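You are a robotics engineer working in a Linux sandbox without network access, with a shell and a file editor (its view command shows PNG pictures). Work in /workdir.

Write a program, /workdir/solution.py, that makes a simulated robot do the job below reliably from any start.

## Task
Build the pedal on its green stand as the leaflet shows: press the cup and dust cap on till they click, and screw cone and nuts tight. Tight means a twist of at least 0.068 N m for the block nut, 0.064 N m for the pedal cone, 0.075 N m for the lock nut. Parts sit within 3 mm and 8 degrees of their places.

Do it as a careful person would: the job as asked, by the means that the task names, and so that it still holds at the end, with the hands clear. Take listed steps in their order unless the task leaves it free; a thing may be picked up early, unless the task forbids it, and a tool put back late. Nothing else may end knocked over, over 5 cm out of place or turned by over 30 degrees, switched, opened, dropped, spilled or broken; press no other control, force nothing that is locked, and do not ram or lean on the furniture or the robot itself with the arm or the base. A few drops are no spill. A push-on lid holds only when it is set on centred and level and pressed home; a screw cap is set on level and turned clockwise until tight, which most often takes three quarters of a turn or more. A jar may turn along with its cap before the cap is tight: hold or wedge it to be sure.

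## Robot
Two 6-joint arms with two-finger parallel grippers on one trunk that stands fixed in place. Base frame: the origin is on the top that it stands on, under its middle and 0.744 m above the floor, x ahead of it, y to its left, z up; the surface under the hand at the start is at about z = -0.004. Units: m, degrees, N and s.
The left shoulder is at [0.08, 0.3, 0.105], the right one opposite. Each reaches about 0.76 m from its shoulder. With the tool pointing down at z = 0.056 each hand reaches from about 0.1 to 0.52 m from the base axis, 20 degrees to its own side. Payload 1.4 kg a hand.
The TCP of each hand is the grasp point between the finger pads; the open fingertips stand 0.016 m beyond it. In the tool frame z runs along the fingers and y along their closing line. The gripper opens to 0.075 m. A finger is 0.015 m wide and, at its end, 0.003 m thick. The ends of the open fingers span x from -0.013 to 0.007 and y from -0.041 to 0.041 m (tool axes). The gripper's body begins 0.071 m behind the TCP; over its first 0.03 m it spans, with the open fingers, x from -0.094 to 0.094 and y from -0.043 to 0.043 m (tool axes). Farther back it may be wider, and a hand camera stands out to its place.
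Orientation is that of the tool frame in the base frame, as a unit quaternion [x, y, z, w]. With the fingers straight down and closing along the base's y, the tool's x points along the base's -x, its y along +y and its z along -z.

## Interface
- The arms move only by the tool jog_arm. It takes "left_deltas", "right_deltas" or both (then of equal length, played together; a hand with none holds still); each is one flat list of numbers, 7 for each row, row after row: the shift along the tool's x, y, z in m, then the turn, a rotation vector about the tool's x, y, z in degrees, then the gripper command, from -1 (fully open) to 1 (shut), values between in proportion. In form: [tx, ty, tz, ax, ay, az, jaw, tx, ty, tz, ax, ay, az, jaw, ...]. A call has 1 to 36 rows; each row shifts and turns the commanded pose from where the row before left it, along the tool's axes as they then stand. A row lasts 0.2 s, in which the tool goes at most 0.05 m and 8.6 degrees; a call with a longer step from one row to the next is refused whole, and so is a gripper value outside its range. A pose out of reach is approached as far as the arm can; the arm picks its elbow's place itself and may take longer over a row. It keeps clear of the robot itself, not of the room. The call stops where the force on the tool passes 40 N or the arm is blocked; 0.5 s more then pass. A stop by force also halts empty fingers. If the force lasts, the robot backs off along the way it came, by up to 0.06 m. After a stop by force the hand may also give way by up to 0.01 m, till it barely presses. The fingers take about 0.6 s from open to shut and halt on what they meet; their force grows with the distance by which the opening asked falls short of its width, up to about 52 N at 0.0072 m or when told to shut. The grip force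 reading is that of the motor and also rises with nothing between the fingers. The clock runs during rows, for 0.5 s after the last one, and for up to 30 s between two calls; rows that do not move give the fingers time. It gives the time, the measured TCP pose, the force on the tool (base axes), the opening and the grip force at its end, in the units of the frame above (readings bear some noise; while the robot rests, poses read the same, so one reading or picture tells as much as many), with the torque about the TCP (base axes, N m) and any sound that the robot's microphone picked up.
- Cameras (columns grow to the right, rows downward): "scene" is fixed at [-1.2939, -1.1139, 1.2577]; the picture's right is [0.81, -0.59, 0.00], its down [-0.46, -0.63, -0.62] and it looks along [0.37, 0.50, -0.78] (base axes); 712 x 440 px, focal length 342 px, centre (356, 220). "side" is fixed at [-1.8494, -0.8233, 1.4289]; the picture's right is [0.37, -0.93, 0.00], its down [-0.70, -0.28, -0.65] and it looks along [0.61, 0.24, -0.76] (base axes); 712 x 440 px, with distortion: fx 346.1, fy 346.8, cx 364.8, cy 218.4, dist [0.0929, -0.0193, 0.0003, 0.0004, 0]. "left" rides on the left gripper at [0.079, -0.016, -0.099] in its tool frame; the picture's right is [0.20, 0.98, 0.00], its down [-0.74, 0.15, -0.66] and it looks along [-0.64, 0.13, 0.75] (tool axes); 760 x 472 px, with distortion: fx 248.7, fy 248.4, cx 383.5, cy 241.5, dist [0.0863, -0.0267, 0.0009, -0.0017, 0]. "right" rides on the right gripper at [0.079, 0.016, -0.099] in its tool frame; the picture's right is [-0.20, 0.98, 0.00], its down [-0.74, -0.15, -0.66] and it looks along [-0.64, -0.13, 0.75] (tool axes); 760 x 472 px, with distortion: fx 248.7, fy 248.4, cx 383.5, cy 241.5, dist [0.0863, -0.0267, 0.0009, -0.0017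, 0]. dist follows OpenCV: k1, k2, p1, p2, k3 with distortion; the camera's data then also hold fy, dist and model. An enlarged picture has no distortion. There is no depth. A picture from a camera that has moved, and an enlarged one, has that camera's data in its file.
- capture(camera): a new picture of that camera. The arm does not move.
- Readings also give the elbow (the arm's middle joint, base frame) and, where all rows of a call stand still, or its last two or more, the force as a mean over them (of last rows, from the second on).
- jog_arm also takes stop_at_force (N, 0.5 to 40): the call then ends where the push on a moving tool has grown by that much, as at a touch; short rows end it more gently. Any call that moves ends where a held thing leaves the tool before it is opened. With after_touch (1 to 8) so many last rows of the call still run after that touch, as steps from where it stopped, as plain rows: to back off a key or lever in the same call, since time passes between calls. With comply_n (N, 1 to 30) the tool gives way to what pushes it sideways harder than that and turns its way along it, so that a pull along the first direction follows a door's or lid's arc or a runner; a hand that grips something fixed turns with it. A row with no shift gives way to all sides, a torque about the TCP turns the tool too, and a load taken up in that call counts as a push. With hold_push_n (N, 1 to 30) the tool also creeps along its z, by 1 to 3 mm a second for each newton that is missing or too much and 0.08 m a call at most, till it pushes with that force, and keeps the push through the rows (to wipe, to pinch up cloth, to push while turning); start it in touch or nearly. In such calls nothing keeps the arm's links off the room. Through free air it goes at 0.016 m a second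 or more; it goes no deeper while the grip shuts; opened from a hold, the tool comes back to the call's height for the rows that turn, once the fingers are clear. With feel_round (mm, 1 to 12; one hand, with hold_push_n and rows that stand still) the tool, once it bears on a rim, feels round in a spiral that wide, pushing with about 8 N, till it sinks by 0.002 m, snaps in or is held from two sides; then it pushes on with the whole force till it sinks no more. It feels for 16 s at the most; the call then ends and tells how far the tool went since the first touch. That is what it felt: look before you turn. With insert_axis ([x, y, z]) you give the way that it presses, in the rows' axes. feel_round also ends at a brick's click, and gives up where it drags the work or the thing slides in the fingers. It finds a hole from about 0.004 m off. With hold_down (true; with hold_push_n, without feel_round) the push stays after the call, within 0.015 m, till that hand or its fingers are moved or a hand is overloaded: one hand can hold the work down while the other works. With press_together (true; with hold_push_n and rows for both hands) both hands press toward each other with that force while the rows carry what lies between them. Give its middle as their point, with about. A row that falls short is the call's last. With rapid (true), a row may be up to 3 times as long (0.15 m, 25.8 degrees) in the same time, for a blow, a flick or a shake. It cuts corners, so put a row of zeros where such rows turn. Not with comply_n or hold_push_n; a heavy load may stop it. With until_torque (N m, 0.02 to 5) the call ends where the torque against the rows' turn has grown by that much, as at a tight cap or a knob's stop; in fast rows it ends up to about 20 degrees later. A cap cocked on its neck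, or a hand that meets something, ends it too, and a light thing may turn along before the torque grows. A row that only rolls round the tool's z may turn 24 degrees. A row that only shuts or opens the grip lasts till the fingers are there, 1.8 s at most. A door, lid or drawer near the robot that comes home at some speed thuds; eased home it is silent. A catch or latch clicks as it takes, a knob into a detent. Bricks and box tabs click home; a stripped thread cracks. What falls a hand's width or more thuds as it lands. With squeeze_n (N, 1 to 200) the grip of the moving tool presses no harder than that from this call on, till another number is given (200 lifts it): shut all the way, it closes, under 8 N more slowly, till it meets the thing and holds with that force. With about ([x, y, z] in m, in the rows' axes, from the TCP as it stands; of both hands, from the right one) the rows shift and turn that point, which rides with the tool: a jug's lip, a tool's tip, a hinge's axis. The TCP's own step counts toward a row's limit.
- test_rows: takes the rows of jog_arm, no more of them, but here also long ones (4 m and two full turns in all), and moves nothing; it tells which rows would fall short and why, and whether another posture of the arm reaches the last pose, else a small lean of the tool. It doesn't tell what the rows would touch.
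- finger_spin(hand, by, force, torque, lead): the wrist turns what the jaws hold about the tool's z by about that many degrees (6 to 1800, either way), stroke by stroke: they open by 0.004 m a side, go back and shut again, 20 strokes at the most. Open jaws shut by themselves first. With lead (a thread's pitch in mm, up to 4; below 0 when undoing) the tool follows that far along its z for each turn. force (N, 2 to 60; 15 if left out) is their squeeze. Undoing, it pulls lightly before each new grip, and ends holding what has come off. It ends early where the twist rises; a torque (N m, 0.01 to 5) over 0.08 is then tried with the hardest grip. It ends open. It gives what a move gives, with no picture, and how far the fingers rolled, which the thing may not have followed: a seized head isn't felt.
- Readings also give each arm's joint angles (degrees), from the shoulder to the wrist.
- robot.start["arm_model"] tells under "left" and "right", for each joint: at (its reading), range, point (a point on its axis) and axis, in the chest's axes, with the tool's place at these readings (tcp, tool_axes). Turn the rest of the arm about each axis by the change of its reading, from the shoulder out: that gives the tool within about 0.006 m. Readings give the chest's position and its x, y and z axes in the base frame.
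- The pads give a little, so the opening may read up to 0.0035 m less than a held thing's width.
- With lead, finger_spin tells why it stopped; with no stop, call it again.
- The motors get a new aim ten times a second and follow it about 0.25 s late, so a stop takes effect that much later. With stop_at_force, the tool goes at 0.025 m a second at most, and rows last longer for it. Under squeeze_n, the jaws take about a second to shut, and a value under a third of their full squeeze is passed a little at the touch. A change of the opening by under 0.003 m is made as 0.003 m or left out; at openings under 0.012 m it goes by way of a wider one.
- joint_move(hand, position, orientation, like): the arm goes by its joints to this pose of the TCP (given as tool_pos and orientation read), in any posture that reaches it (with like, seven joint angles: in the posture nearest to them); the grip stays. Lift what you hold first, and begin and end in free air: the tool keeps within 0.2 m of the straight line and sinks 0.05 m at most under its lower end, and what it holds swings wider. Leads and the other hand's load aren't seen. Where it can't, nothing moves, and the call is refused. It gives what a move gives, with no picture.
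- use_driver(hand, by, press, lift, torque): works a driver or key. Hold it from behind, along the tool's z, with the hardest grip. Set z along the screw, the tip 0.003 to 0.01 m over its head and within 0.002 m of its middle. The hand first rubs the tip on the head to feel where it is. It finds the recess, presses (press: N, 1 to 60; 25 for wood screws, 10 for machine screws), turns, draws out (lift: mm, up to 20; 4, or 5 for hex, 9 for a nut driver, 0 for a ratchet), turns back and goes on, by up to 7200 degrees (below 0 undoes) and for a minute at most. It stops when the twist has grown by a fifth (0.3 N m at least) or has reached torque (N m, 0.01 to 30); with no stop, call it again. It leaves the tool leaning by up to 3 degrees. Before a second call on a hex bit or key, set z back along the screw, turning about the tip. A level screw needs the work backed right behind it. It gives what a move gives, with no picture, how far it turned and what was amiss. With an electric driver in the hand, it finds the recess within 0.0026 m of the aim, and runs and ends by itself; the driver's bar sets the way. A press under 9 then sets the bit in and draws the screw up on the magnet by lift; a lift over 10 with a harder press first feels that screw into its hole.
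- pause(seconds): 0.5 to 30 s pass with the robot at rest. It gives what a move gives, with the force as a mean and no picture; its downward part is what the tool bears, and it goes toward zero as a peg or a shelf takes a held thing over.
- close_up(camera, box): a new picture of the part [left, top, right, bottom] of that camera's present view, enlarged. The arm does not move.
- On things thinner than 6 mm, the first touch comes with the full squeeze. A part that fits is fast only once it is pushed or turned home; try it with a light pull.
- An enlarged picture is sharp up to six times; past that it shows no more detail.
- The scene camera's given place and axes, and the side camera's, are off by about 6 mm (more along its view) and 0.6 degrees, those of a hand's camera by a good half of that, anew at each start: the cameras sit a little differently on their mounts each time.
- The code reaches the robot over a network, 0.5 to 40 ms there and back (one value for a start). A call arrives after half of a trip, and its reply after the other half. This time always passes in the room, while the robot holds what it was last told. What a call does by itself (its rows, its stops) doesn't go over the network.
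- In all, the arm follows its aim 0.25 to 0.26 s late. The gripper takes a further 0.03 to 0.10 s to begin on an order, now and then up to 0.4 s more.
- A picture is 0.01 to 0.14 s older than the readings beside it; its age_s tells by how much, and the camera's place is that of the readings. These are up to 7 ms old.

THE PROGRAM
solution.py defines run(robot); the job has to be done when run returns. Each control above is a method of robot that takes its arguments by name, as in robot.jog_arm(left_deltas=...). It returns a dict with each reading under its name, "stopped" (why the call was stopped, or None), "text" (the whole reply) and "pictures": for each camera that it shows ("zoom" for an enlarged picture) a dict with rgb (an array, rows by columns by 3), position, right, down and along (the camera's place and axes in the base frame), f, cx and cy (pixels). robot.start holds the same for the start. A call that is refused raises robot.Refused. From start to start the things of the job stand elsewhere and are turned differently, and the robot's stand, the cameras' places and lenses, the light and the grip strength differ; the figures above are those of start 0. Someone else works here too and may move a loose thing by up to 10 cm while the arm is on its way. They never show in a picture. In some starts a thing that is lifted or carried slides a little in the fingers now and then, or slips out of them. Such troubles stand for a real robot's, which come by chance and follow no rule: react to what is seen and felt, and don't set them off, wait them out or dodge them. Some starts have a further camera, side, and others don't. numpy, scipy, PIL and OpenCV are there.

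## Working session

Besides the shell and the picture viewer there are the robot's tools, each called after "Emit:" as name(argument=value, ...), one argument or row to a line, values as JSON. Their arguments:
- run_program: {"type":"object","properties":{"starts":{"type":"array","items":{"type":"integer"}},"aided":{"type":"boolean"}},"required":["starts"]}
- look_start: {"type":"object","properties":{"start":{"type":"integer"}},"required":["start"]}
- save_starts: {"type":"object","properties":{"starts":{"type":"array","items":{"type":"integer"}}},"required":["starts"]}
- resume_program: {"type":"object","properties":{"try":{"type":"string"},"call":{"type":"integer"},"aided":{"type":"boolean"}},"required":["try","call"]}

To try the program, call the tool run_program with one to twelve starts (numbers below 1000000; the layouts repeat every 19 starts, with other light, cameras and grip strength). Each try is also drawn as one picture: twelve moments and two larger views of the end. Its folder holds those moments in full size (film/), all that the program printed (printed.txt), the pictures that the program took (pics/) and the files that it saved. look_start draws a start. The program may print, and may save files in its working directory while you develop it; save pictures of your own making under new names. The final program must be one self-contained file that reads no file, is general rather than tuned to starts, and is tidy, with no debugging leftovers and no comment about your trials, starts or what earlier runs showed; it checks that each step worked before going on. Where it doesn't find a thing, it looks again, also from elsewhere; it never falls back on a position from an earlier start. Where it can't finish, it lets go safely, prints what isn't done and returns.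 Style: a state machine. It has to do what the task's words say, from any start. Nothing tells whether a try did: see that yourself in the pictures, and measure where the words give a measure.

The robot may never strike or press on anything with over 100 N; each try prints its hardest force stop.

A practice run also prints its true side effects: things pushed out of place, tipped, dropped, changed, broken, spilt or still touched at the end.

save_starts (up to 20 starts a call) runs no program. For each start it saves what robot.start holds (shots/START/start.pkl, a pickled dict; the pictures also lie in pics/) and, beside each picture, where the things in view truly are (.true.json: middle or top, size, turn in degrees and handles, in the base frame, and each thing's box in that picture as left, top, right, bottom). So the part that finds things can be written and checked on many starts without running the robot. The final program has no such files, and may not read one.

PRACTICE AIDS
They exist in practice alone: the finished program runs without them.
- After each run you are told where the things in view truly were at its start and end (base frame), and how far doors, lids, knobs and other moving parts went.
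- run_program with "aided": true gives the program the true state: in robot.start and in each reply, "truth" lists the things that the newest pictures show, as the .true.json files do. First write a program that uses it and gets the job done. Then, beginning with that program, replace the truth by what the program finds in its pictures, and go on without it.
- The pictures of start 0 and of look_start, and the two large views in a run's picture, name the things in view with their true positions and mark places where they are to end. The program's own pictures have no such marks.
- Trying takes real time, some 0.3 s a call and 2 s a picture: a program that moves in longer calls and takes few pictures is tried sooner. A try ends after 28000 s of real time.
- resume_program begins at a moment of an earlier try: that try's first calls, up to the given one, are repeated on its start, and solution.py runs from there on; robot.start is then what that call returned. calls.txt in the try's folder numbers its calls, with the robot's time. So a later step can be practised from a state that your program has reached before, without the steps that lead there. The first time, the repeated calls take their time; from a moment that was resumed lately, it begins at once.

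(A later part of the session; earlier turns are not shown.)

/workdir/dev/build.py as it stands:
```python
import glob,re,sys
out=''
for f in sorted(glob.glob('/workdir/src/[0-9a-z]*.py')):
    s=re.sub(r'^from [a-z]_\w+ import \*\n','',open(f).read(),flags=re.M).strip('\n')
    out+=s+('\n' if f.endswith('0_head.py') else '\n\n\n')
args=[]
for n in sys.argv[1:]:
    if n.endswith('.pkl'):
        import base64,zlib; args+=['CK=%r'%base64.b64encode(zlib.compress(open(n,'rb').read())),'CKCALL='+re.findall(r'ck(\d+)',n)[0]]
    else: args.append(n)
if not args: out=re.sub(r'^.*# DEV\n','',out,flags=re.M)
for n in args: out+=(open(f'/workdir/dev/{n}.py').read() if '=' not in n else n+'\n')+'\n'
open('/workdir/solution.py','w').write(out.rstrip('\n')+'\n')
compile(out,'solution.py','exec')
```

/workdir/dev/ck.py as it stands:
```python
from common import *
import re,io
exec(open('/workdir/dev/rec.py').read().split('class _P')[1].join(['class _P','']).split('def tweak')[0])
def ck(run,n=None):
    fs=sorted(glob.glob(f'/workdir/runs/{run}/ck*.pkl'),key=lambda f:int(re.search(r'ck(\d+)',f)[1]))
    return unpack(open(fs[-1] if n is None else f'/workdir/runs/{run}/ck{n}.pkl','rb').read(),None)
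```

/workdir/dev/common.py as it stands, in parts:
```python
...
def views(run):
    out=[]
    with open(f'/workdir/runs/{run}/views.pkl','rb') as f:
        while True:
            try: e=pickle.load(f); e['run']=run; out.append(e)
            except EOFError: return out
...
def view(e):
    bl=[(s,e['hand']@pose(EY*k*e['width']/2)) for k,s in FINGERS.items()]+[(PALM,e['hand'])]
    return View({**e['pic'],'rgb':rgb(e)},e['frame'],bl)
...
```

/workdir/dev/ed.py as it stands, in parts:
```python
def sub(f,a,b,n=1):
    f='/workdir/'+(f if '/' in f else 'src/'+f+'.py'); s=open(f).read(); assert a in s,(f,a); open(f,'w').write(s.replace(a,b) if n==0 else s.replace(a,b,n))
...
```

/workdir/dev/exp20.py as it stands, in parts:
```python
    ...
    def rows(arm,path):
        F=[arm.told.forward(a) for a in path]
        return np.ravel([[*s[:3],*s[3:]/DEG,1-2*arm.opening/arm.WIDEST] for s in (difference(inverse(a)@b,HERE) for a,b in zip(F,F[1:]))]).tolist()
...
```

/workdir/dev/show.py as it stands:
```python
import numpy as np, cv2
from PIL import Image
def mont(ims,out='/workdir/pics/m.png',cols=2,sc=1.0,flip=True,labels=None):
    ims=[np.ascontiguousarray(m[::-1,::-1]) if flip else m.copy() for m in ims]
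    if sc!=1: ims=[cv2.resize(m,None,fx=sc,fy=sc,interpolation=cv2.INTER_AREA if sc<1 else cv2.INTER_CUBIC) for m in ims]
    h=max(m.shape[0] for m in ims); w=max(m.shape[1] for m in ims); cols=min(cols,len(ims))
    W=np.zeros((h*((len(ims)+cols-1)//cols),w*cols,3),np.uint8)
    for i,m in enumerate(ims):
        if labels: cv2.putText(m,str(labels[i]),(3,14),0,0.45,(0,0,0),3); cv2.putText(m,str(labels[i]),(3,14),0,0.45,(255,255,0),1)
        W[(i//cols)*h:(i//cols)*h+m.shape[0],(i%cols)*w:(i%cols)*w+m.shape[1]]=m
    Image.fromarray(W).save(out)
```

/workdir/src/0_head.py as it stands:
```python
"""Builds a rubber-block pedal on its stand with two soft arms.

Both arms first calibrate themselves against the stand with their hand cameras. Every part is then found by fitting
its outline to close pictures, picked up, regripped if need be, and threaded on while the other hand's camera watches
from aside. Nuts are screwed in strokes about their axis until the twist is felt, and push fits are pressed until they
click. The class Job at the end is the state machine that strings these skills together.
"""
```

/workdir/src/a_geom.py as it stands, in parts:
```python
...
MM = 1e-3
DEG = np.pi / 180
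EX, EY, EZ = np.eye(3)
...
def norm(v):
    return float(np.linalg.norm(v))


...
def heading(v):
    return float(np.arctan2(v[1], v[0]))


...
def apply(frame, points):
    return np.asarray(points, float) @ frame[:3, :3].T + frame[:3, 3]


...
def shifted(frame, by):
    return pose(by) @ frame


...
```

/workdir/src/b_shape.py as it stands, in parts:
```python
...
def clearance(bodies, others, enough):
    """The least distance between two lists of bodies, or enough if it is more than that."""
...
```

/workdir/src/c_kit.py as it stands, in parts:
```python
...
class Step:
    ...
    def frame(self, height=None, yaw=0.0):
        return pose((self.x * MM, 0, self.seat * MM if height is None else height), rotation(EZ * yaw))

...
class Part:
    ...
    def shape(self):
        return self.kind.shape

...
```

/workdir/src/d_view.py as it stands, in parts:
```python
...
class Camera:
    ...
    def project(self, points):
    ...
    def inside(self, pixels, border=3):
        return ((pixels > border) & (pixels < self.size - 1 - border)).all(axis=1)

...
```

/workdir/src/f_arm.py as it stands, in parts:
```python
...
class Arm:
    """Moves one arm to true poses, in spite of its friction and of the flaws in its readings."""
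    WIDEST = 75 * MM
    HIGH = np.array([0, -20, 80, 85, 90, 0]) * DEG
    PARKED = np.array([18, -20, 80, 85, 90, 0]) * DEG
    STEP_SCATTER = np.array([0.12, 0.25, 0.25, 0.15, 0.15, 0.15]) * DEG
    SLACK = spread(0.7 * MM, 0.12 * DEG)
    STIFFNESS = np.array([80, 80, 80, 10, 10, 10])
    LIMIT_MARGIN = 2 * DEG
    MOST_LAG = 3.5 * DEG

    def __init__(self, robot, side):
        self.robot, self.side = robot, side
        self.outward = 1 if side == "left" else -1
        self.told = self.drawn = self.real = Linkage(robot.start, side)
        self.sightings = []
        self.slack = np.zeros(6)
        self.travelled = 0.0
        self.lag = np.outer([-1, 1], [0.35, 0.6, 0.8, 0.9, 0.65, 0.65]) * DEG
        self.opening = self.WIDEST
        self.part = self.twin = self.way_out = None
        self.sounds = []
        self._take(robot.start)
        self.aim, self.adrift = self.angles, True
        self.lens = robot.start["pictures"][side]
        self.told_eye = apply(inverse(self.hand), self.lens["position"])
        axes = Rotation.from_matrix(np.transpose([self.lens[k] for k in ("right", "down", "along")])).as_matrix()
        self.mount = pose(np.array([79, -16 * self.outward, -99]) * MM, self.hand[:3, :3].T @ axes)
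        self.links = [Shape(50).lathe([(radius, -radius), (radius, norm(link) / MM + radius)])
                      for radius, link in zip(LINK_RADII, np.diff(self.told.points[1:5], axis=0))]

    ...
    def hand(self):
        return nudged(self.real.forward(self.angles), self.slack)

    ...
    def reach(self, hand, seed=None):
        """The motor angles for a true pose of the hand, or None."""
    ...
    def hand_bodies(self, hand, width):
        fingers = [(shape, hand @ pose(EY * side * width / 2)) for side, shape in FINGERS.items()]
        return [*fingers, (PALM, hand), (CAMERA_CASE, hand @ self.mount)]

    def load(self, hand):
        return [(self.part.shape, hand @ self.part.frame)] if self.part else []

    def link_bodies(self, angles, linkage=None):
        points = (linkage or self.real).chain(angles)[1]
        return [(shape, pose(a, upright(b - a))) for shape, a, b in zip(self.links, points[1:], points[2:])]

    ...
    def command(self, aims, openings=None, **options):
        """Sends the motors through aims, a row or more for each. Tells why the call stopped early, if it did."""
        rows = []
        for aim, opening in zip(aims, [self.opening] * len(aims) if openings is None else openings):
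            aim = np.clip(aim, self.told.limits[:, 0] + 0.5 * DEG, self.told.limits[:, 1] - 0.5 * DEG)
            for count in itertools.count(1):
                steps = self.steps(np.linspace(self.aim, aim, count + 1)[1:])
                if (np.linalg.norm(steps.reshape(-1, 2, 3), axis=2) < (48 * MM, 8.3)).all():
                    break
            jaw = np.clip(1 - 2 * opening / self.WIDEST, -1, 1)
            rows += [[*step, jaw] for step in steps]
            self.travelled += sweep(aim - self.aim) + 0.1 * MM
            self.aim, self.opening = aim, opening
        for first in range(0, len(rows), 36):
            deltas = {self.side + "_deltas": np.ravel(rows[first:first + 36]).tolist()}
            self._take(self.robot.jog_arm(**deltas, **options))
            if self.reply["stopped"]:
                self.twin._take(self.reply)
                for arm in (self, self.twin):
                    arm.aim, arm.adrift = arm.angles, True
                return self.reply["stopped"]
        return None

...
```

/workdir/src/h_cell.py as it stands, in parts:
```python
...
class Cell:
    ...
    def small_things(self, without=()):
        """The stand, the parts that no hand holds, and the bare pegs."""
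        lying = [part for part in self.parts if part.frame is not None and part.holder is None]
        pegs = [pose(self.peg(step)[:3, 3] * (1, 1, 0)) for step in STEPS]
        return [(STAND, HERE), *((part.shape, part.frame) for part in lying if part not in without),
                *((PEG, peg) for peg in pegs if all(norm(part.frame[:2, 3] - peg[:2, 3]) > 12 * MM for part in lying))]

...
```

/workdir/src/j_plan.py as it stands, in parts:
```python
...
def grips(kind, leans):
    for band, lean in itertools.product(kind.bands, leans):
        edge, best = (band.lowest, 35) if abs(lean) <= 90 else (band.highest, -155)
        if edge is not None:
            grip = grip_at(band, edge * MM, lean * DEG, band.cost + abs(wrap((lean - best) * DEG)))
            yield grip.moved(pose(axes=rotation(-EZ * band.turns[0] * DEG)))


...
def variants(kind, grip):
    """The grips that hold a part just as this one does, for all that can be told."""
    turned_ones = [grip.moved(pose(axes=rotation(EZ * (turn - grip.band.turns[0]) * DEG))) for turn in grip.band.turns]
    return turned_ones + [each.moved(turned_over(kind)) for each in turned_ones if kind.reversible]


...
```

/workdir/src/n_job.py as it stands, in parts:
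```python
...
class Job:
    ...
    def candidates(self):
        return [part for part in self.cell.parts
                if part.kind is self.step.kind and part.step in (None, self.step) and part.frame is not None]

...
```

```bash
cd /workdir
cd dev; cat ed.py; cat why.py; python3 - <<'E'
from ed import *
sub('f_arm','''            rows += [[*step, jaw] for step in steps]
''','''            for step in steps:
                rows.append([*(step + self.remainder).round(self.ROW_DECIMALS), jaw])
                self.remainder += step - rows[-1][:6]
''')
sub('f_arm','''    MOST_LAG = 3.5 * DEG
''','''    MOST_LAG = 3.5 * DEG
    ROW_DECIMALS = 4  # the robot rounds each row to so many; the remainder is carried over to the next
''')
sub('f_arm','''        self.travelled = 0.0
''','''        self.remainder = np.zeros(6)
        self.travelled = 0.0
''')
E
cd ..; cat src/m_search.py; sed -n 1,217p src/b_shape.py | grep -n "def tightness" ; grep -n -A28 "^def clearance" src/b_shape.py
```

```text
def sub(f,a,b,n=1):
    f='/workdir/'+(f if '/' in f else 'src/'+f+'.py'); s=open(f).read(); assert a in s,(f,a); open(f,'w').write(s.replace(a,b) if n==0 else s.replace(a,b,n))
def cut(f,a,b,new):
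    """replace from the start of a up to (not including) b; b=None: to the end"""
    f='/workdir/'+(f if '/' in f else 'src/'+f+'.py'); s=open(f).read(); i=s.index(a); j=len(s) if b is None else s.index(b,i+1); open(f,'w').write(s[:i]+new+s[j:])
from fake import *
n,i=int(sys.argv[1]),int(sys.argv[2]); c=cell(n); P=Planner(c); p=c.parts[i]
for q,s in list(zip(c.parts,STEPS))[:i]: q.pass_to(None,s.frame()); q.step=s
for a in c.arms:
  for g in grips(p.kind,P.LEANS+P.ODD_LEANS):
    for v in variants(p.kind,g):
        h=v.hand(p.frame)
        if abs(h[2,1])<.2 and h[2,2]<-np.cos(62*DEG):
            q=a.reach(h)
            if q is None: continue
            b,l=a.hand_bodies(h,g.width+8*MM),a.link_bodies(q); sm=c.small_things([p])
            print(a.side,'tilt %.0f'%np.degrees(np.arccos(-h[2,2])),'pad',apply(inverse(v.frame),PAD)/MM,(q/DEG).round(),'up',a.reach(shifted(h,.035*EZ),q) is not None,[round(clearance(x,y,.05)/MM,1) for x,y in((b[:2],c.floor),(b[2:],c.floor+sm),(b[:2],sm),(b+l,c.furniture))])
from l_fix import *


# ---------------------------------------------------------------- looking for parts

def silhouette(view, shape, frame):
    mask = np.zeros(view.size[::-1], np.uint8)
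    cv2.fillConvexPoly(mask, cv2.convexHull(np.round(view.project(apply(frame, shape.corners))).astype(np.int32)), 1)
    return mask


@dataclass
class Verdict:
    """What a thing may be, and how it then lies."""
    sureness: float
    kind: Kind
    frame: np.ndarray


def likeliest(verdicts):
    """The verdicts that come close to the surest one, which is put first."""
    verdicts = sorted(verdicts, key=lambda verdict: -verdict.sureness)
    return [verdict for verdict in verdicts if verdict.sureness > verdicts[0].sureness - 0.22]


class Finder:
    """Looks for parts: on their pegs, and wherever something shows that is not the wood of board and table."""
    AREA = np.array([0.48, 0.32])
    SPOTS = np.array(list(itertools.product(np.arange(-0.44, 0.45, 0.04), np.arange(-0.28, 0.29, 0.04), [0.01])))
    RANGE = 0.34
    GROUND = (BOARD, TABLE, PEG)

    def __init__(self, cell):
        self.cell = cell
        self.woods = {arm: {} for arm in cell.arms}

    def missing(self, kind=None):
        return [part for part in self.cell.parts if part.frame is None and kind in (None, part.kind)]

    def refit(self, view, kind, frames):
        reach = 10 * MM * view.focal[0] / norm(frames[0][:3, 3] - view.eye)
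        return best_fit(view, [(kind.shape, HERE)], frames, reach, lambda frame: resting_doubt(kind, frame, 4 * MM))

    def accept(self, rivals):
        """Takes note of a thing, after more looks at it from low down if the verdicts on it are close."""
        for _ in range(3):
            skew = 0.12 * level(self.cell.random.uniform(0, 2 * np.pi)) - 0.06 * EZ
            arm = len(rivals) > 1 and self.visit(rivals[0].frame[:3, 3] * (1, 1, 0), skew)
            if arm:
                view = self.cell.look(arm, apply(rivals[0].frame, rivals[0].kind.shape.corners), self.GROUND, border=20)
                rivals = likeliest(Verdict(each.sureness + self.refit(view, each.kind, [each.frame]).merit, each.kind, each.frame)
                                 for each in rivals)
                trace("  again", view.n, [(r.kind.name, r.frame[2, 2].round(1).item(), round(r.sureness, 2)) for r in rivals])  # DEV
        for part in self.missing(rivals[0].kind)[:1]:
            part.frame, part.doubt = rivals[0].frame, resting_doubt(part.kind, rivals[0].frame, 4 * MM)
            trace("  FOUND", part.kind.name, apply(part.frame, part.shape.middle) / MM, part.frame[:3, 2].round(2))  # DEV

    def inward(self, points):
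        """How far inside the board's rim the points lie."""
        return (BOARD_HALF - np.abs(apply(inverse(self.cell.board), points)[..., :2])).min(axis=-1)

    def patches(self, arm, view, oddness):
        """The patches of a picture that are unlike the wood, each with whether most of it shows."""
        grid = np.stack(np.meshgrid(*(np.arange(1.5, size, 4) for size in view.size)), axis=-1)
        ground = on_level(view, grid.reshape(-1, 2), 1 * MM)
        free = (np.abs(ground[:, :2]) < self.AREA).all(axis=1) & ~hidden(ground, view.eye, view.blockers, 3.5 * MM)
        tone, inward = cv2.GaussianBlur(view.tone, (0, 0), 0.8), self.inward(ground)
        for name, zone in (("board", inward > 10 * MM), ("table", inward < -20 * MM)):
            samples = view.sample(tone, grid).reshape(-1, 3)[zone & free]
            if len(samples) > 600:
                mean, covariance = np.median(samples, axis=0), np.diag([0.12, 0.04, 0.02]) ** 2
                for _ in range(3):
                    misfit = (np.linalg.solve(covariance, (samples - mean).T).T * (samples - mean)).sum(axis=1)
                    usual = samples[misfit <= max(10, np.percentile(misfit, 20))]
                    mean, covariance = usual.mean(axis=0), np.cov(usual.T) + np.diag([0.08, 0.02, 0.01]) ** 2
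                self.woods[arm][name] = mean, np.linalg.cholesky(np.linalg.inv(covariance))
        mask = free = cv2.resize(free.reshape(grid.shape[:2]).astype(np.uint8), view.size, interpolation=cv2.INTER_NEAREST)
        for mean, whitening in self.woods[arm].values():
            mask = mask & (np.linalg.norm((tone - mean) @ whitening, axis=2) > oddness)
        for operation, size in ((cv2.MORPH_CLOSE, 7), (cv2.MORPH_OPEN, 7)):
            mask = cv2.morphologyEx(mask, operation, cv2.getStructuringElement(cv2.MORPH_ELLIPSE, (size, size)))
        count, labels = cv2.connectedComponents(mask)
        inner = cv2.erode(free, np.ones((5, 5), np.uint8), borderValue=0)
        return [(labels == k, inner[labels == k].mean() > 0.9) for k in range(1, count)]

    def laid(self, view, pixel, kind, tilt):
        """The frames of a part that shows at the pixel and lies at that tilt on the board or on the table."""
        attitudes, frames = kind.attitudes(tilt, 12 * DEG), []
        for floor, side in ((0, 1), (TABLE_LEVEL, -1)):
            spot = on_level(view, pixel, floor + apply(attitudes[0], kind.shape.middle)[2])[0]
            if side * self.inward(spot) > -10 * MM or side < 0 and not frames:
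                frames += [shifted(attitude, (*spot[:2], floor)) for attitude in attitudes]
        return frames

    def fit_resting(self, view, spot, kind, tilt):
        """The best fit of a part at that tilt that covers the spot in the picture."""
        bodies, pixel, scale = [(kind.shape, HERE)], view.project(spot)[0], view.focal[0] / norm(spot - view.eye)
        if kind in (BARREL, BLOCK):  # of a long thing, only one end may stand out
            places = [place for frame in self.laid(view, pixel, kind, tilt)
                      for place in view.slide(placed(bodies, frame), kind.shape.radius * scale, 4)]
            pixel = pixel + max(places, key=lambda place: place[0], default=(0, 0))[1]
        return best_fit(view, bodies, self.laid(view, pixel, kind, tilt), 10 * MM * scale,
                        lambda frame: resting_doubt(kind, frame, 10 * MM))

    def identify(self, arm, wide, patch, view, spot):
        """The likeliest verdicts on a patch of the wide picture, by the enlarged view of it."""
        verdicts, brightest = [], max(mean[0] for mean, _ in self.woods[arm].values())
        size = np.sqrt(patch.sum() / np.pi) * apply(inverse(wide.frame), spot)[2] / wide.focal[0]
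        for kind in dict.fromkeys(part.kind for part in self.cell.parts if not part.step):
            for tilt in kind.rests if size < 2 * kind.shape.radius else ():
                fit = self.fit_resting(view, spot, kind, tilt)
                cover, core = silhouette(wide, kind.shape, fit.frame), silhouette(view, kind.shape, fit.frame)
                core = view.tone[cv2.erode(core, np.ones((7, 7), np.uint8)) > 0, 0]
                if fit.merit > 0.33 and cover.any() and len(core):
                    explained = cv2.dilate(cover, np.ones((7, 7), np.uint8))[patch].mean()
                    filled = 0.6 if kind is BARREL else patch[cover > 0].mean()
                    dark = np.percentile(core, 75) < brightest - 0.45
                    sure = (fit.merit + 0.6 * explained + 0.3 * filled - 0.3 * (kind is not CONE and dark != (kind is BLOCK))
                            - 0.1 * (not self.missing(kind)) - 0.06 * (tilt % 180 != 0))
                    verdicts.append(Verdict(sure, kind, fit.frame))
                    fit.told = "%s%d %.2f (m%.2f e%.2f f%.2f d%.2f)" % (kind.name, tilt, sure, fit.merit, explained, filled, np.percentile(core, 75) - brightest); self.told.append((sure, fit.told))  # DEV
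        return likeliest(verdicts)

    def on_pegs(self, arm, wide):
        """The likeliest verdicts on each missing part that shows on its peg."""
        for step in STEPS:
            kind, frame = step.kind, self.cell.peg(step)
            corners = apply(frame, kind.shape.corners)
            if self.missing(kind) and (step.peg[2] or kind is BARREL) and norm(frame[:3, 3] - wide.eye) < self.RANGE \
                    and wide.sees(corners + MM * EZ, 10).mean() > 0.85:
                view = self.cell.look(arm, corners, self.GROUND, border=16)
                fits = [self.refit(view, kind, [frame @ way_up @ spin for spin in kind.spins(10 * DEG)])
                        for way_up in (HERE, turned_over(kind))[:2 - kind.reversible]]
                rivals = likeliest(Verdict(fit.merit, kind, fit.frame) for fit in fits)
                trace("  peg", view.n, kind.name, [round(fit.merit, 2) for fit in fits], (fits[0].frame[:3, 3] - frame[:3, 3]) / MM)  # DEV
                if rivals[0].sureness > 0.42:
                    wide.blockers.append((kind.shape, rivals[0].frame))
                    yield rivals

    def scan(self, arm, oddness, certainty):
        """Examines all that is near the camera. Tells which spots it has seen, and where else something may be."""
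        wide = self.cell.look(arm, without=self.GROUND)
        leads, things = [], list(self.on_pegs(arm, wide))
        for patch, whole in self.patches(arm, wide, oddness):
            ground = on_level(wide, np.argwhere(patch)[:, ::-1], 8 * MM)
            spot, known = ground.mean(axis=0), [(rivals[0].kind.shape, rivals[0].frame) for rivals in things]
            if norm(np.ptp(ground, axis=0)) > 0.22 or hidden(spot[None], wide.eye, known, 3 * MM).any():
                continue
            if not whole or norm(spot - wide.eye) > self.RANGE + 0.04:
                leads += [spot] * bool(whole)
                continue
            view = self.cell.look(arm, ground, self.GROUND, border=45)
            self.told = []  # DEV
            rivals = self.identify(arm, wide, patch, view, spot)
            trace("  patch", view.n, (spot / MM).round(), [t for _, t in sorted(self.told)[:-3:-1]])  # DEV
            if rivals and rivals[0].sureness > certainty:
                things.append(rivals)
        seen = np.linalg.norm(self.SPOTS - wide.eye, axis=1) < self.RANGE
        for offset in np.array([(28, 0, 0), (-28, 0, 0), (0, 28, 0), (0, -28, 0), (0, 0, 50)]) * MM:
            seen &= arm.camera().sees(self.SPOTS + offset)
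        for rivals in things:
            if any(self.missing(verdict.kind) for verdict in rivals):
                self.accept(rivals)
        return seen & wide.sees(self.SPOTS), leads

    def visit(self, spot, skew):
        """Brings a camera above the spot, and toward skew from it. Gives the arm, or None if none can see the spot."""
        for arm in sorted(self.cell.arms, key=lambda arm: abs(norm(arm.foot - spot) - 0.3)):
            def cost(offsets, postures):
                return 9 * np.linalg.norm(offsets - skew - 0.21 * EZ, axis=1) + 0.2 * np.linalg.norm(postures - arm.angles, axis=1)

            goals = self.cell.viewpoints(arm, spot + np.array([(-20, -20, 0), (20, 20, 0), (0, 0, 30)]) * MM, cost,
                                         [(STAND, HERE), *self.cell.furniture])
            goals = [goal for goal in itertools.islice(goals, 3) if norm(arm.camera(arm.real.forward(goal)).eye - spot) < self.RANGE]
            if goals:
                self.cell.park(arm.twin)
                arm.set_opening(arm.WIDEST)
                if self.cell.go_to_any(arm, goals):
                    return arm
        return None

    def search(self, hints):
        """Scans the table, from the hints outward and more keenly each round, until no part is missing."""
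        for oddness, certainty in ((4.3, 1.3), (3.6, 1.22), (3.0, 1.12)):
            unseen, leads = np.ones(len(self.SPOTS), bool), list(hints)
            if oddness < 4 and (self.missing(CUP) or self.missing(CAP)):  # the one may have been taken for the other
                for part in self.cell.parts:
                    if part.kind in (CUP, CAP) and part.frame is not None and not part.step:
                        part.lose()
            while self.missing() and unseen.any():
                remoteness = np.linalg.norm(self.SPOTS[:, None, :2] - np.array(leads)[:, :2], axis=2).min(axis=1)
                index = np.argmin(np.where(unseen, remoteness + 0.2 * np.linalg.norm(self.SPOTS * (1, 2, 0), axis=1), np.inf))
                arm = self.visit(self.SPOTS[index], 0.07 * level(self.cell.random.uniform(0, 2 * np.pi)))
                unseen &= np.linalg.norm(self.SPOTS - self.SPOTS[index], axis=1) > 0.045
                trace("  visit", self.SPOTS[index], arm and arm.side, unseen.sum())  # DEV
                if arm:
                    seen, found = self.scan(arm, oddness, certainty)
                    unseen, leads = unseen & ~seen, leads + found
205:def tightness(*pairs):
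194:def clearance(bodies, others, enough):
195-    """The least distance between two lists of bodies, or enough if it is more than that."""
196-    for shape, frame in bodies:
197-        for other, other_frame in others:
198-            between = inverse(other_frame) @ frame
199-            if other.box_gap(apply(between, shape.middle)) - shape.radius < max(enough, 0):
200-                enough = other.gap(apply(between, shape.wires), enough)
201-                enough = shape.gap(apply(inverse(between), other.wires), enough)
202-    return enough
203-
204-
205-def tightness(*pairs):
206-    """How far (bodies, others, least, ample) fall short of ample room in mm; None if any has less than the least."""
207-    total = 0.0
208-    for bodies, others, least, ample in pairs:
209-        room = clearance(bodies, others, ample * MM) / MM
210-        if room < least:
211-            return None
212-        total += 0.5 * (ample - room) / (ample - least)
213-    return total
214-
215-
216-def placed(bodies, frame):
217-    return [(shape, frame @ own) for shape, own in bodies]
```

```bash
cd /workdir/dev; sed -i "s/    if 'furniture' in job.cell.__dict__.*/    for a in job.cell.arms: a.__dict__.setdefault('remainder',np.zeros(6))/" rec.py; python3 build.py rec; cat tr.py; cat > why2.py <<'E'
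from ck import *
np.set_printoptions(precision=1,suppress=True,linewidth=170)
j=ck(sys.argv[1],int(sys.argv[2]) if len(sys.argv)>2 else None); c=j.cell; P=j.planner
print('feet',[a.foot/MM for a in c.arms],'leaf',c.backdrop[0][1][:3,3]/MM,heading(c.backdrop[0][1][:3,0])/DEG)
for p in j.candidates():
  print(p.kind.name,apply(p.frame,p.shape.middle)/MM,p.frame[:3,2]); rows=[];nr=0
  for a in c.arms:
   for g in grips(p.kind,P.LEANS+P.ODD_LEANS):
    for v in variants(p.kind,g):
        h=v.hand(p.frame)
        if abs(h[2,1])<.2 and h[2,2]<-np.cos(62*DEG):
            q=a.reach(h)
            if q is None: nr+=1; continue
            b,l=a.hand_bodies(h,g.width+8*MM),a.link_bodies(q); sm=c.small_things([p])
            cl=np.array([clearance(x,y,.05)/MM for x,y in((b[:2],c.floor),(b[2:],c.floor+sm),(b[:2],sm),(b+l,c.furniture),(b,l[:1]))])
            rows.append(((cl-[0,8,.8,12,15]).min(),a.side,'tilt %.0f'%np.degrees(np.arccos(-h[2,2])),(q/DEG).round(),'up',a.reach(shifted(h,.035*EZ),q) is not None,cl))
  print(len(rows),'reachable',nr,'not')
  for r in sorted(rows,key=lambda r:-r[0])[:4]: print(*r[1:])
E
for s in 51 34 22 33; do echo "# $s"; PYTHONPATH=.:$PYTHONPATH python3 why2.py 024_start$s; grep FOUND ../runs/024_start$s/log.txt | grep -E "cup|cap|block \[" | tail -5; done
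```

```text
"""tr.py RUN from to name [-a]: log lines between two views, with the truth (stand frame) of the named thing nearest the estimate"""
import sys,re,pickle,numpy as np
run,a,b,name=sys.argv[1],int(sys.argv[2]),int(sys.argv[3]),sys.argv[4]
f=open(f'/workdir/runs/{run}/views.pkl','rb'); V={}; S=None
try:
    while 1:
        e=pickle.load(f); S=next((t for t in e['truth'] or [] if t['name']=='pedal stand'),S); e['S']=S; V[e['n']]=e
except EOFError: pass
def truth(e):
    S=e['S']; y=np.radians(S['yaw']); R=np.array([[np.cos(y),np.sin(y),0],[-np.sin(y),np.cos(y),0],[0,0,1]]); o=np.array([*S['centre'][:2],S['foot_top_z'][0]])
    T=[(R@(np.array(t['centre'])-o)*1e3,t) for t in e['truth'] if name in t['name'] and 'board' not in t['name']]
    if not T: return ''
    p,t=min(T,key=lambda x:np.linalg.norm(x[0]-e['hand'][:3,3]*1e3)) if not any(h for _,_,h in e['parts']) else max(T,key=lambda x:x[0][2])
    return ' T(%.0f %.0f foot %.0f tilt %d yaw %d)'%(*p[:2],(t['foot_top_z'][0]-o[2])*1e3,t.get('tilt',0),(t['yaw']-S['yaw']+180)%360-180)
n=-1; sc=''
for l in open(f'/workdir/runs/{run}/log.txt'):
    m=re.match(r' +(pedal|part|slid\?|patch|peg|again|sight) +(\d+) (\w)',l); k=re.search(r' p(\d+)\]',l)
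    if m: n=int(m[2])
    if k: n=int(k[1])
    if not a<=n<=b or 'crept' in l: continue
    l=re.sub(r'in hand.*','',l.rstrip()); l=re.sub(r'(\d\.\d)\d+(?![\d/])',r'\1',l) if not re.search('grasp|hold|shut|turned|push',l) else re.sub(r'(\d\.\d{4})\d+',r'\1',l); l=re.sub(r' +',' ',l).replace('[ ','[').replace(' ]',']')
    if m and m[1] in('pedal','part','slid?') and '-a' not in sys.argv:
        if m[1]!='pedal': sc+=' %s%s%s:%s'%(m[2],m[3],'?'*(m[1]!='part'),l.split()[3].split('/')[0][1:])
        continue
    if l.startswith(' at'): print(sc+l+truth(V[n]) if n in V else sc+l); sc=''
    else: print(sc+('\n' if sc else '')+l+(truth(V[n]) if m and n in V else '')); sc=''
# 51
feet [array([  35.1, -353.9,   58.5]), array([474.8,  62.2,  50.6])] leaf [-95.7 249.  -10.7] 10.589681781269253
cup [ 43.1 100.5  -3.5] [-0. -0.  1.]
206 reachable 322 not
left tilt 5 [ 45.  51.  55.  82.  92. -66.] up False [-1.7 20.  33.4 50.  50. ]
left tilt 8 [ 37.  43.  67.  78.  96. 105.] up True [-1.7 21.3 29.3 50.  50. ]
left tilt 18 [ 40.  47.  60.  85. 105. 110.] up False [-1.7 26.  30.9 50.  50. ]
right tilt 42 [ 40.  16. 117.   6.  72. -18.] up True [-1.7 11.1 30.  48.  50. ]
  FOUND tread block [-176.88   50.68   37.45] [0. 0. 1.]
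  FOUND tread block [-333.88   49.3    -3.79] [ 1.    0.01 -0.02]
  FOUND dust cap [298.71 -46.61  -0.27] [-0.01  0.    1.  ]
  FOUND cup [42.91 99.4  -3.51] [-0.01 -0.    1.  ]
  FOUND tread block [-319.77   42.59    1.63] [ 1.   -0.01  0.  ]
# 34
feet [array([  -9.7, -315.1,   53.6]), array([478.2,  37.1,  55. ])] leaf [ 27.7 259.9  -9.1] -4.213095425251737
cup [-10.8 141.3  -9.5] [-0.  0. -1.]
145 reachable 287 not
right tilt 15 [ 42.  61.  37.  82. 102.  93.] up False [-3.7  6.6 50.  10.  50. ]
right tilt 15 [ 52.  55.  53.  70. 103. -92.] up True [-3.7  3.2 20.3 18.4 50. ]
left tilt 30 [ 39.  30.  96.  30. 108.  29.] up True [-3.6  6.6 50.   7.2 50. ]
left tilt 30 [ 32.  30.  96.  30.  76. -30.] up True [-3.7  3.  50.   9.  50. ]
  FOUND cup [-10.77 141.28  -9.48] [-0.01  0.   -1.  ]
  FOUND tread block [-118.39   97.59   38.52] [0. 0. 1.]
  FOUND tread block [-224.19 -126.31   26.14] [-0.  0.  1.]
  FOUND dust cap [292.64 148.27  -2.79] [-0.22  0.98 -0.01]
  FOUND tread block [-114.23   98.19   38.79] [ 0. -0.  1.]
# 22
feet [array([-212.5, -263.6,   62.6]), array([ 386.8, -310.8,   57.3])] leaf [ 99.4 277.2  -9.4] -2.852613554408701
dust cap [-14.8 123.8   1.1] [-0.   1.   0.2]
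9 reachable 33 not
left tilt 1 [18. 54. 53. 76. 89. 22.] up True [ 7.8  7.  50.  17.3 50. ]
left tilt 9 [20. 42. 72. 59. 93. 23.] up True [ 7.  -8.6 50.  39.3 50. ]
left tilt 34 [ 26.  22. 108.  21. 106.  25.] up True [  1.7 -12.3  45.2  50.   50. ]
right tilt 34 [ 53.  67.  28.  58. 112.  44.] up False [  1.7 -12.4  45.2  50.   50. ]
  FOUND tread block [-305.67  -73.03   27.  ] [ 0. -0.  1.]
  FOUND cup [64.83 88.93  4.72] [0.01 0.01 1.  ]
  FOUND cup [59.85 87.03  2.2 ] [-0.01  0.02  1.  ]
  FOUND dust cap [-14.77 123.85   1.15] [-0.    0.99  0.15]
  FOUND cup [65.36 85.75  0.41] [ 0.01 -0.03  1.  ]
# 33
feet [array([ 124.3, -318.1,   51.2]), array([500.7, 150. ,  55.7])] leaf [ -1.5 262.9  -9.6] 2.5790240725906197
tread block [-224.4  162.4    0.9] [0.1 1.  0. ]
11 reachable 241 not
left tilt 42 [  7.  68.  28.  63.  52. -40.] up False [ 1.5  1.2 38.7 25.6 50. ]
left tilt 47 [  7.  63.  40.  50.  48. -37.] up True [ 1.7 -1.6 43.3 15.3 50. ]
left tilt 42 [  7.  71.  23.  64.  52. -39.] up False [-3.3 -1.7 41.4 17.8 50. ]
left tilt 47 [  6.  62.  40.  51.  48. -37.] up True [ 6.5 -3.4 43.3 22.  50. ]
  FOUND cup [ 92.22 105.19  -1.76] [ 0.01 -0.01  1.  ]
  FOUND tread block [ 49.03 -82.28  37.09] [-0.01 -0.    1.  ]
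  FOUND tread block [-224.39  162.37    0.86] [0.12 0.99 0.01]
  FOUND dust cap [225.88 131.58  -2.71] [0.2  0.98 0.01]
```

```bash
cd /workdir/dev; ./st 024_start22 | tail -7 | cut -c1-700; cat > tt.py <<'E'
"""tt.py RUN name: how the truth of a thing changed over the run (stand frame)"""
import sys,pickle,numpy as np
run,name=sys.argv[1:3]; f=open(f'/workdir/runs/{run}/views.pkl','rb'); S=None; last=None
try:
    while 1:
        e=pickle.load(f); S=next((t for t in e['truth'] or [] if t['name']=='pedal stand'),S)
        if S is None: continue
        y=np.radians(S['yaw']); R=np.array([[np.cos(y),np.sin(y),0],[-np.sin(y),np.cos(y),0],[0,0,1]]); o=np.array([*S['centre'][:2],S['foot_top_z'][0]])
        for t in e['truth'] or []:
            if name in t['name'] and 'board' not in t['name']:
                p=np.r_[R@(np.array(t['centre'])-o)*1e3,t.get('tilt',0)/3] if name!='stand' else np.r_[np.array(t['centre'])*1e3,t['yaw']*2]
                if last is None or np.abs(p-last).max()>float(sys.argv[3]) : print(e['n'],p[:3].round(),t.get('tilt',0) if name!='stand' else t['yaw'],end='; '); last=p
except EOFError: print()
E
python3 tt.py 024_start22 cap 5;  python3 tt.py 024_start22 cup 25; for s in 30 26; do python3 tt.py 024_start$s stand 4; done
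```

```text
block nut  pick33 put_o48 check0 fix350 [1400 2229s 4839w 432c p420]
cup  pick35 put_o41 check0 fix!snap 49 [1505 2354s 5064w 449c p447]
ball cage  pick21 <the ball cage has moved p449> recov8 pick22 <the ball cage has moved p451> recov13 pick51 put_o43 check11 [1631 2523s 5305w 480c p478]
cone  pick48 put_o48 check0 fix327 [1907 2946s 6562w 509c p528]
washer  pick10 <the left arm has fallen short p528> recov5 pick39 put_o50 check0 [1998 3050s 6773w 532c p559]
lock nut  pick47 put_o67 check0 fix298 <the left arm has fallen short p613> recov6 check0 fix!test_rows left hand would fall short: row 1 (row 1: joint 4 at it 105 [2356 3573s 8036w 577c p625]
 pick0 <no arm can take the dust cap p625> recov8 pick0 <no arm can take the dust cap p625> recov8 pick0 <no arm can take the dust cap p626> recov8 pick0 <no arm can take the dust cap p626> recov8 pick0 <no arm can take the dust cap p626> recov14 pick0 <no arm can take the dust cap p627> recov9 pick0 <no arm can take the dust cap p627> recov7 pick0 <no arm can take the dust cap p627> recov8 pick0 <no arm can take the dust cap p628> recov9 pick0 <no arm can take the dust cap p628> finis17 <END p628> [2411 3669s 8141w 610c p628]
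0 [223. 165.   1.] 180; 
0 [65. 87.  7.] 0; 425 [ 64.  92. 120.] 3; 426 [ -3.  -4. 193.] 1; 435 [ -0.  -1. 168.] 4; 437 [  1.  -0. 142.] 0; 
0 [360. 132.  89.] -140.0; 345 [357. 151.  89.] -111.0; 357 [360. 153.  89.] -107.0; 502 [351. 164.  89.] -111.0; 
0 [323. 100.  86.] -122.0; 231 [319.  96.  88.] -113.0; 234 [314.  97.  86.] -111.0; 307 [319.  95.  88.] -111.0; 309 [314.  96.  86.] -110.0; 
```

```bash
cd /workdir/dev; grep -E "patch|FOUND|again|visit" ../runs/024_start22/log.txt | cut -c1-190 | head -40
```

```text
  visit [ 0.12 -0.04  0.01] right 340
  FOUND ball cage [167.44  48.57  11.06] [-0.   -0.01  1.  ]
  FOUND cone [227.76  49.35   9.54] [ 0. -0.  1.]
  FOUND washer [108.01 -41.3    9.45] [0.01 0.01 1.  ]
  FOUND lock nut [167.79 -40.83  10.55] [-0.01 -0.01  1.  ]
  visit [-0.12  0.04  0.01] left 298
  patch 47 [-170.   75.    8.] ['tread block0 1.83 (m0.93 e1.00 f1.00 d-0.61)', 'dust cap90 0.88 (m0.52 e0.71 f0.99 d-0.60)']
  patch 48 [-328.  -89.    8.] ['tread block0 1.82 (m0.93 e1.00 f0.97 d-0.87)', 'tread block90 1.18 (m0.42 e0.89 f0.99 d-0.89)']
  FOUND barrel [-115.28   49.     34.06] [0.01 0.02 1.  ]
  FOUND end plate [-150.27  -45.29    9.36] [ 0.01 -0.01  1.  ]
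  FOUND block nut [-241.62  -71.33    7.15] [ 0.01 -0.01  1.  ]
  FOUND block nut [-241.11  -20.38    8.42] [ 0.01 -0.    1.  ]
  FOUND tread block [-159.45   72.25   39.09] [ 0. -0.  1.]
  FOUND tread block [-305.67  -73.03   27.  ] [ 0. -0.  1.]
  visit [-0.16 -0.04  0.01] left 260
  patch 50 [-279.  -34.    8.] ['cone103 0.91 (m0.41 e1.00 f0.19 d-0.67)', 'cup108 0.72 (m0.45 e1.00 f0.09 d-0.61)']
  visit [0.08 0.04 0.01] left 238
  patch 53 [66. 87.  8.] ['cup0 1.51 (m0.61 e1.00 f1.00 d-0.08)', 'cup180 1.35 (m0.46 e1.00 f0.99 d-0.08)']
  again 54 [('cup', 1.0, np.float64(2.3))]
  FOUND cup [64.83 88.93  4.72] [0.01 0.01 1.  ]
  visit [ 0.24 -0.04  0.01] right 228
  visit [ 0.08 -0.08  0.01] left 223
  patch 57 [-153. -262.    8.] ['tread block90 0.72 (m0.39 e0.31 f1.00 d-0.59)', 'barrel90 0.20 (m0.35 e0.21 f0.60 d-0.63)']
  visit [ 0.04 -0.04  0.01] left 199
  visit [-0.04  0.04  0.01] left 193
  visit [ 0.44 -0.04  0.01] right 182
  visit [-0.    0.    0.01] None 162
  visit [-0.2  -0.12  0.01] left 159
  patch 62 [-149. -243.    8.] ['barrel90 0.54 (m0.36 e0.26 f0.60 d-0.31)', 'tread block90 0.42 (m0.35 e0.41 f0.96 d-0.33)']
  patch 63 [-282.  -36.    8.] ['barrel0 1.12 (m0.44 e1.00 f0.60 d-0.40)', 'barrel90 1.03 (m0.71 e1.00 f0.60 d-0.49)']
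  visit [-0.04 -0.04  0.01] None 149
  visit [ 0.36 -0.28  0.01] right 145
  patch 65 [ 357. -294.    8.] []
  patch 66 [112.  43.   8.] ['washer0 0.97 (m0.35 e1.00 f0.39 d-0.32)', 'block nut0 0.96 (m0.38 e0.96 f0.34 d-0.11)']
  visit [-0.28 -0.12  0.01] left 132
  patch 68 [-284.  -75.    8.] ['dust cap90 1.14 (m0.83 e1.00 f0.25 d-0.92)', 'cone103 1.04 (m0.41 e0.94 f0.77 d-0.97)']
  patch 69 [-284.  -51.    8.] ['barrel0 0.86 (m0.48 e1.00 f0.60 d-0.65)', 'cone103 0.85 (m0.35 e1.00 f0.18 d-0.80)']
  patch 70 [-283.  -40.    8.] ['tread block90 1.10 (m0.65 e1.00 f0.02 d-0.63)', 'dust cap90 1.05 (m0.50 e1.00 f0.05 d-0.16)']
  visit [-0.32 -0.04  0.01] left 115
  patch 72 [-440.   -2.    8.] ['tread block90 0.42 (m0.40 e0.30 f1.00 d-0.43)']
```

```bash
cd /workdir/dev; grep -E "patch|FOUND|again|visit" ../runs/024_start22/log.txt | sed -n 41,200p | grep -vE "patch.*\] \[\]|\['[a-z ]+[0-9]+ 0\." | sed -E 's/ +/ /g; s/ 0.01\]/]/' | cut -c1-140 | awk '/visit/{printf "%s",$0; next}{print "\n" $0}'; python3 - <<'E'
import cv2
a=cv2.imread('/workdir/shots/22/pics/000_scene.png'); print(a.shape)
E
ls ../shots/22/pics
```

```text
 visit [-0.08 -0.12] left 110
 patch 75 [-148. -117. 8.] ['barrel90 1.05 (m0.43 e1.00 f0.60 d-0.39)', 'cone103 0.91 (m0.45 e1.00 f0.07 d-0.58)']

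 patch 76 [-142. -117. 8.] ['barrel90 1.07 (m0.45 e1.00 f0.60 d-0.42)', 'tread block90 0.52 (m0.38 e1.00 f0.01 d-0.38)']
 visit [ 0.32 -0.04] right 108 visit [ 0.44 -0.12] right 106 visit [-0.24 -0.16] left 102 visit [0.4 0.04] right 96 visit [ 0.28 -0.28] right 90 visit [-0.16 -0.28] left 85
 patch 87 [-100. -118. 8.] ['cup108 1.02 (m0.41 e1.00 f0.59 d-0.39)', 'cone103 1.02 (m0.52 e0.77 f0.68 d-0.76)']
 visit [-0.32 -0.16] left 80
 patch 89 [-278. -236. 8.] ['tread block90 1.11 (m0.62 e0.59 f1.00 d-0.53)', 'barrel90 0.56 (m0.60 e0.41 f0.60 d-0.52)']
 visit [-0.24 -0.28] right 76 visit [ 0.4 -0.16] right 75 visit [-0. 0.16] left 72 visit [-0.32 0.16] left 69
 patch 97 [-176. 118. 8.] ['dust cap90 1.23 (m0.62 e1.00 f0.24 d-0.14)', 'barrel90 1.04 (m0.42 e1.00 f0.60 d-0.12)']
 visit [0.12 0.2] None 54 visit [ 0.24 -0.24] right 53 visit [0.2 0.2] None 50 visit [0.04 0.2] None 48 visit [-0.04 0.2] None 46 visit [0.28 0.2] None 44 visit [-0.32 -0.24] None 41 visit [0.08 0.24] None 39 visit [-0.08 0.24] None 37 visit [0.16 0.24] None 35 visit [-0.24 0.24] left 32
 patch 106 [-115. 116. 8.] ['barrel90 1.02 (m0.40 e1.00 f0.60 d-0.44)', 'cup108 0.89 (m0.44 e1.00 f0.04 d-0.07)']
 visit [-0. 0.24] None 29 visit [0.04 0.28] None 28 visit [-0.04 0.28] None 27 visit [0.24 0.24] None 25 visit [0.36 0.2] right 23 visit [0.12 0.28] None 16 visit [-0.44 0.12] left 14 visit [-0.4 -0.2] left 11 visit [-0.32 0.24] left 5 visit [0.2 0.28] None 3 visit [0.28 0.28] None 2 visit [0.44 0.2] right 1 visit [-0.44 -0.28] None 0 visit [ 0.12 -0.04] right 340
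 patch 118 [62. 83. 8.] ['cup0 1.48 (m0.58 e1.00 f1.00 d0.09)', 'cup180 1.30 (m0.41 e0.99 f1.00 d0.07)']

 again 122 [('cup', 1.0, np.float64(2.15))]

 FOUND cup [59.85 87.03 2.2 ] [-0.01 0.02 1. ]
 visit [-0.12 0.04] left 292 visit [-0.16 -0.04] left 257 visit [0.16 0.04] right 240
 patch 127 [104. 48. 8.] ['washer0 1.00 (m0.46 e1.00 f0.11 d-0.08)', 'cone180 0.96 (m0.43 e1.00 f0.09 d-0.09)']
 visit [-0.08 0.] left 220 visit [-0.16 0.08] left 216 visit [ 0.04 -0.04] left 212
 patch 132 [109. 46. 8.] ['washer0 1.02 (m0.48 e1.00 f0.13 d-0.14)', 'lock nut0 0.92 (m0.37 e1.00 f0.16 d-0.14)']
 visit [0.04 0.04] None 200 visit [-0.04 0.04] left 198 visit [-0.28 -0.04] left 190 visit [-0.16 -0.24] left 161 visit [-0. 0.] None 145 visit [-0.04 -0.04] None 144 visit [-0.16 -0.12] left 143 visit [ 0.24 -0.12] right 140 visit [-0.32 -0.08] left 123 visit [0.28 0.12] right 117 visit [ 0.04 -0.16] left 104
 patch 148 [ -54. -114. 8.] ['dust cap90 1.21 (m0.62 e1.00 f0.18 d-0.34)', 'cone103 0.92 (m0.42 e0.86 f0.48 d-0.47)']
 visit [ 0.36 -0.08] right 98 visit [ 0.36 -0.28] right 86 visit [ 0.44 -0.04] right 83 visit [-0.32 -0.16] left 80
 patch 158 [-280. -219. 8.] ['tread block90 1.67 (m0.94 e1.00 f0.96 d-0.46)', 'barrel90 1.42 (m0.80 e1.00 f0.60 d-0.44)']
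 visit [0.36 0.08] right 77 visit [-0.24 -0.28] None 68 visit [-0.36 0.12] left 65 visit [0.12 0.2] None 49 visit [0.2 0.2] None 46 visit [0.04 0.2] None 43 visit [-0.04 0.2] None 41 visit [0.28 0.2] None 39 visit [-0. -0.28] left 37 visit [-0.36 -0.2] left 33 visit [0.08 0.24] None 23 visit [-0.08 0.24] None 21 visit [0.16 0.24] None 19 visit [-0.44 0.04] left 17
 patch 169 [-282. -213. 8.] ['tread block90 1.11 (m0.47 e0.86 f0.97 d-0.48)', 'tread block0 0.62 (m0.45 e0.45 f0.99 d-0.44)']
 visit [0.24 0.24] None 15 visit [-0. 0.24] None 13 visit [-0.44 0.12] left 11 visit [-0.12 0.28] None 9 visit [0.12 0.28] None 8 visit [0.2 0.28] None 7 visit [-0.24 0.28] left 5 visit [0.04 0.28] None 4 visit [-0.04 0.28] None 3 visit [0.28 0.28] None 2 visit [-0.44 -0.28] None 1 visit [0.44 0.28] right 0 visit [ 0.12 -0.04] right 340
 patch 178 [106. 45. 8.] ['washer0 1.06 (m0.41 e1.00 f0.47 d-0.27)', 'lock nut0 1.02 (m0.36 e1.00 f0.53 d-0.27)']
 visit [-0.12 0.04] left 298
 patch 182 [-16. 112. 8.] ['dust cap90 1.17 (m0.59 e1.00 f0.14 d-0.30)', 'lock nut90 1.16 (m0.51 e1.00 f0.72 d-0.41)']

 again 183 [('dust cap', 0.2, np.float64(1.78)), ('lock nut', 0.2, np.float64(1.64))]

 again 184 [('dust cap', 0.2, np.float64(2.31))]

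 FOUND dust cap [-14.77 123.85 1.15] [-0. 0.99 0.15]
 visit [-0.16 -0.04] left 272
 patch 187 [-283. -46. 8.] ['cone103 1.02 (m0.54 e1.00 f0.10 d-0.10)', 'barrel90 0.85 (m0.49 e0.57 f0.60 d-0.08)']

 patch 188 [-283. -32. 8.] ['cone103 1.04 (m0.55 e1.00 f0.14 d-0.14)', 'cup108 1.03 (m0.46 e1.00 f0.10 d-0.15)']

 patch 189 [-283. 2. 8.] ['cup108 1.03 (m0.47 e1.00 f0.07 d-0.17)', 'cone103 1.00 (m0.54 e1.00 f0.10 d-0.15)']
 visit [0.08 0.04] left 243
 patch 194 [66. 86. 8.] ['cup0 1.71 (m0.81 e1.00 f1.00 d0.51)', 'dust cap0 1.54 (m0.74 e1.00 f0.99 d0.49)']

 again 195 [('cup', 1.0, np.float64(2.36))]
(440, 712, 3)
000_left.json
000_left.png
000_left.true.json
000_right.json
000_right.png
000_right.true.json
000_scene.json
000_scene.png
000_scene.true.json
000_side.json
000_side.png
000_side.true.json
```

```bash
cd /workdir/dev; cat t9.py | head -40; cat > q3.py <<'E'
from common import *
V=views('024_start22'); P=np.array([223,165,1])*MM; out=[]
for e in V:
    if 44<e['n']<196:
        v=view(e)
        if v.focal[0]<300 and v.inside(v.project(P[None]),20).all(): out.append((round(norm(P-v.eye),2),e['n'],v.project(P[None])[0].round().tolist()))
print(sorted(out)[:10])
E
PYTHONPATH=.:$PYTHONPATH python3 q3.py
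```

```text
"""t9.py RUN..: Finder.identify on the recorded patch close-ups of the first FIND, against the saved layout"""
from common import *
import fake,m_search,re,io
from replay import load
for run in sys.argv[1:]:
    s=int(run.split('start')[1])%19; V={e['n']:e for e in views(run)}; c=load(run).cell
    T=[(st.kind,apply(f,st.kind.shape.middle),f[2,2]) for st,f in zip(STEPS,fake.layout(s)[2])]
    N=[]
    for l in open(f'/workdir/runs/{run}/log.txt'):
        if '== PICK' in l: break
        m=re.match(r'  patch (\d+)',l)
        if m: N.append(int(m[1]))
    F=Finder(c); done=0
    for w_n in sorted({max(k for k in V if k<n and V[k]['pic']['f']<270) for n in N})[:7]:
        e=V[w_n]; arm=c.arms[e['side']=='right']; w=view(e); base=[(STAND,HERE)]+c.furniture
        w.blockers+=base+[(st.kind.shape,f) for st,(nm,f,h) in zip(STEPS,V[min(n for n in N if n>w_n)]['parts']) if f is not None]
        same=[V[n] for n in N if norm(V[n]['frame'][:3,3]-e['frame'][:3,3])<.002]
        for patch,whole in F.patches(arm,w,4.3):
            g=on_level(w,np.argwhere(patch)[:,::-1],8*MM); spot=g.mean(0)
            if norm(np.ptp(g,axis=0))>.22 or norm(spot-w.eye)>.38: continue
            near=min(T,key=lambda t:norm(w.project(t[1])-w.project(spot))); true=near[0].name[:7]+'%d'%(np.arccos(np.clip(near[2],-1,1))/DEG) if norm(w.project(near[1])-w.project(spot))<(45 if near[0] is BARREL else 25 if near[0] is BLOCK else 16) else '-'
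            if not whole:
                if true[0]=='t': print(run,w_n,true,'not whole')
                continue
            Z=[x for x in same if Camera({**x['pic'],'rgb':w.rgb},x['frame']).sees(g,15).all()]
            if not Z: continue
            x=max(Z,key=lambda x:x['pic']['f']); v=view(x); v.blockers+=base; F.told=[]
            r=F.identify(arm,w,patch,v,spot); R=sorted(F.told)[::-1]
            if true!='-' or r and r[0].sureness>1.05: print(s,x['n'],'f%d'%x['pic']['f'],true,'|',R[0][1] if R else '',R[1][1].split('(')[0] if len(R)>1 else '', ((apply(r[0].frame,r[0].kind.shape.middle)-near[1])/MM).round() if r and true!='-' else '',flush=True)
[(0.27, 144, [513.0, 246.0]), (0.31, 55, [306.0, 93.0]), (0.32, 107, [593.0, 241.0]), (0.32, 126, [369.0, 203.0]), (0.32, 176, [490.0, 201.0]), (0.33, 192, [398.0, 114.0]), (0.34, 51, [334.0, 112.0]), (0.35, 149, [637.0, 173.0]), (0.37, 60, [431.0, 382.0]), (0.37, 79, [430.0, 384.0])]
```

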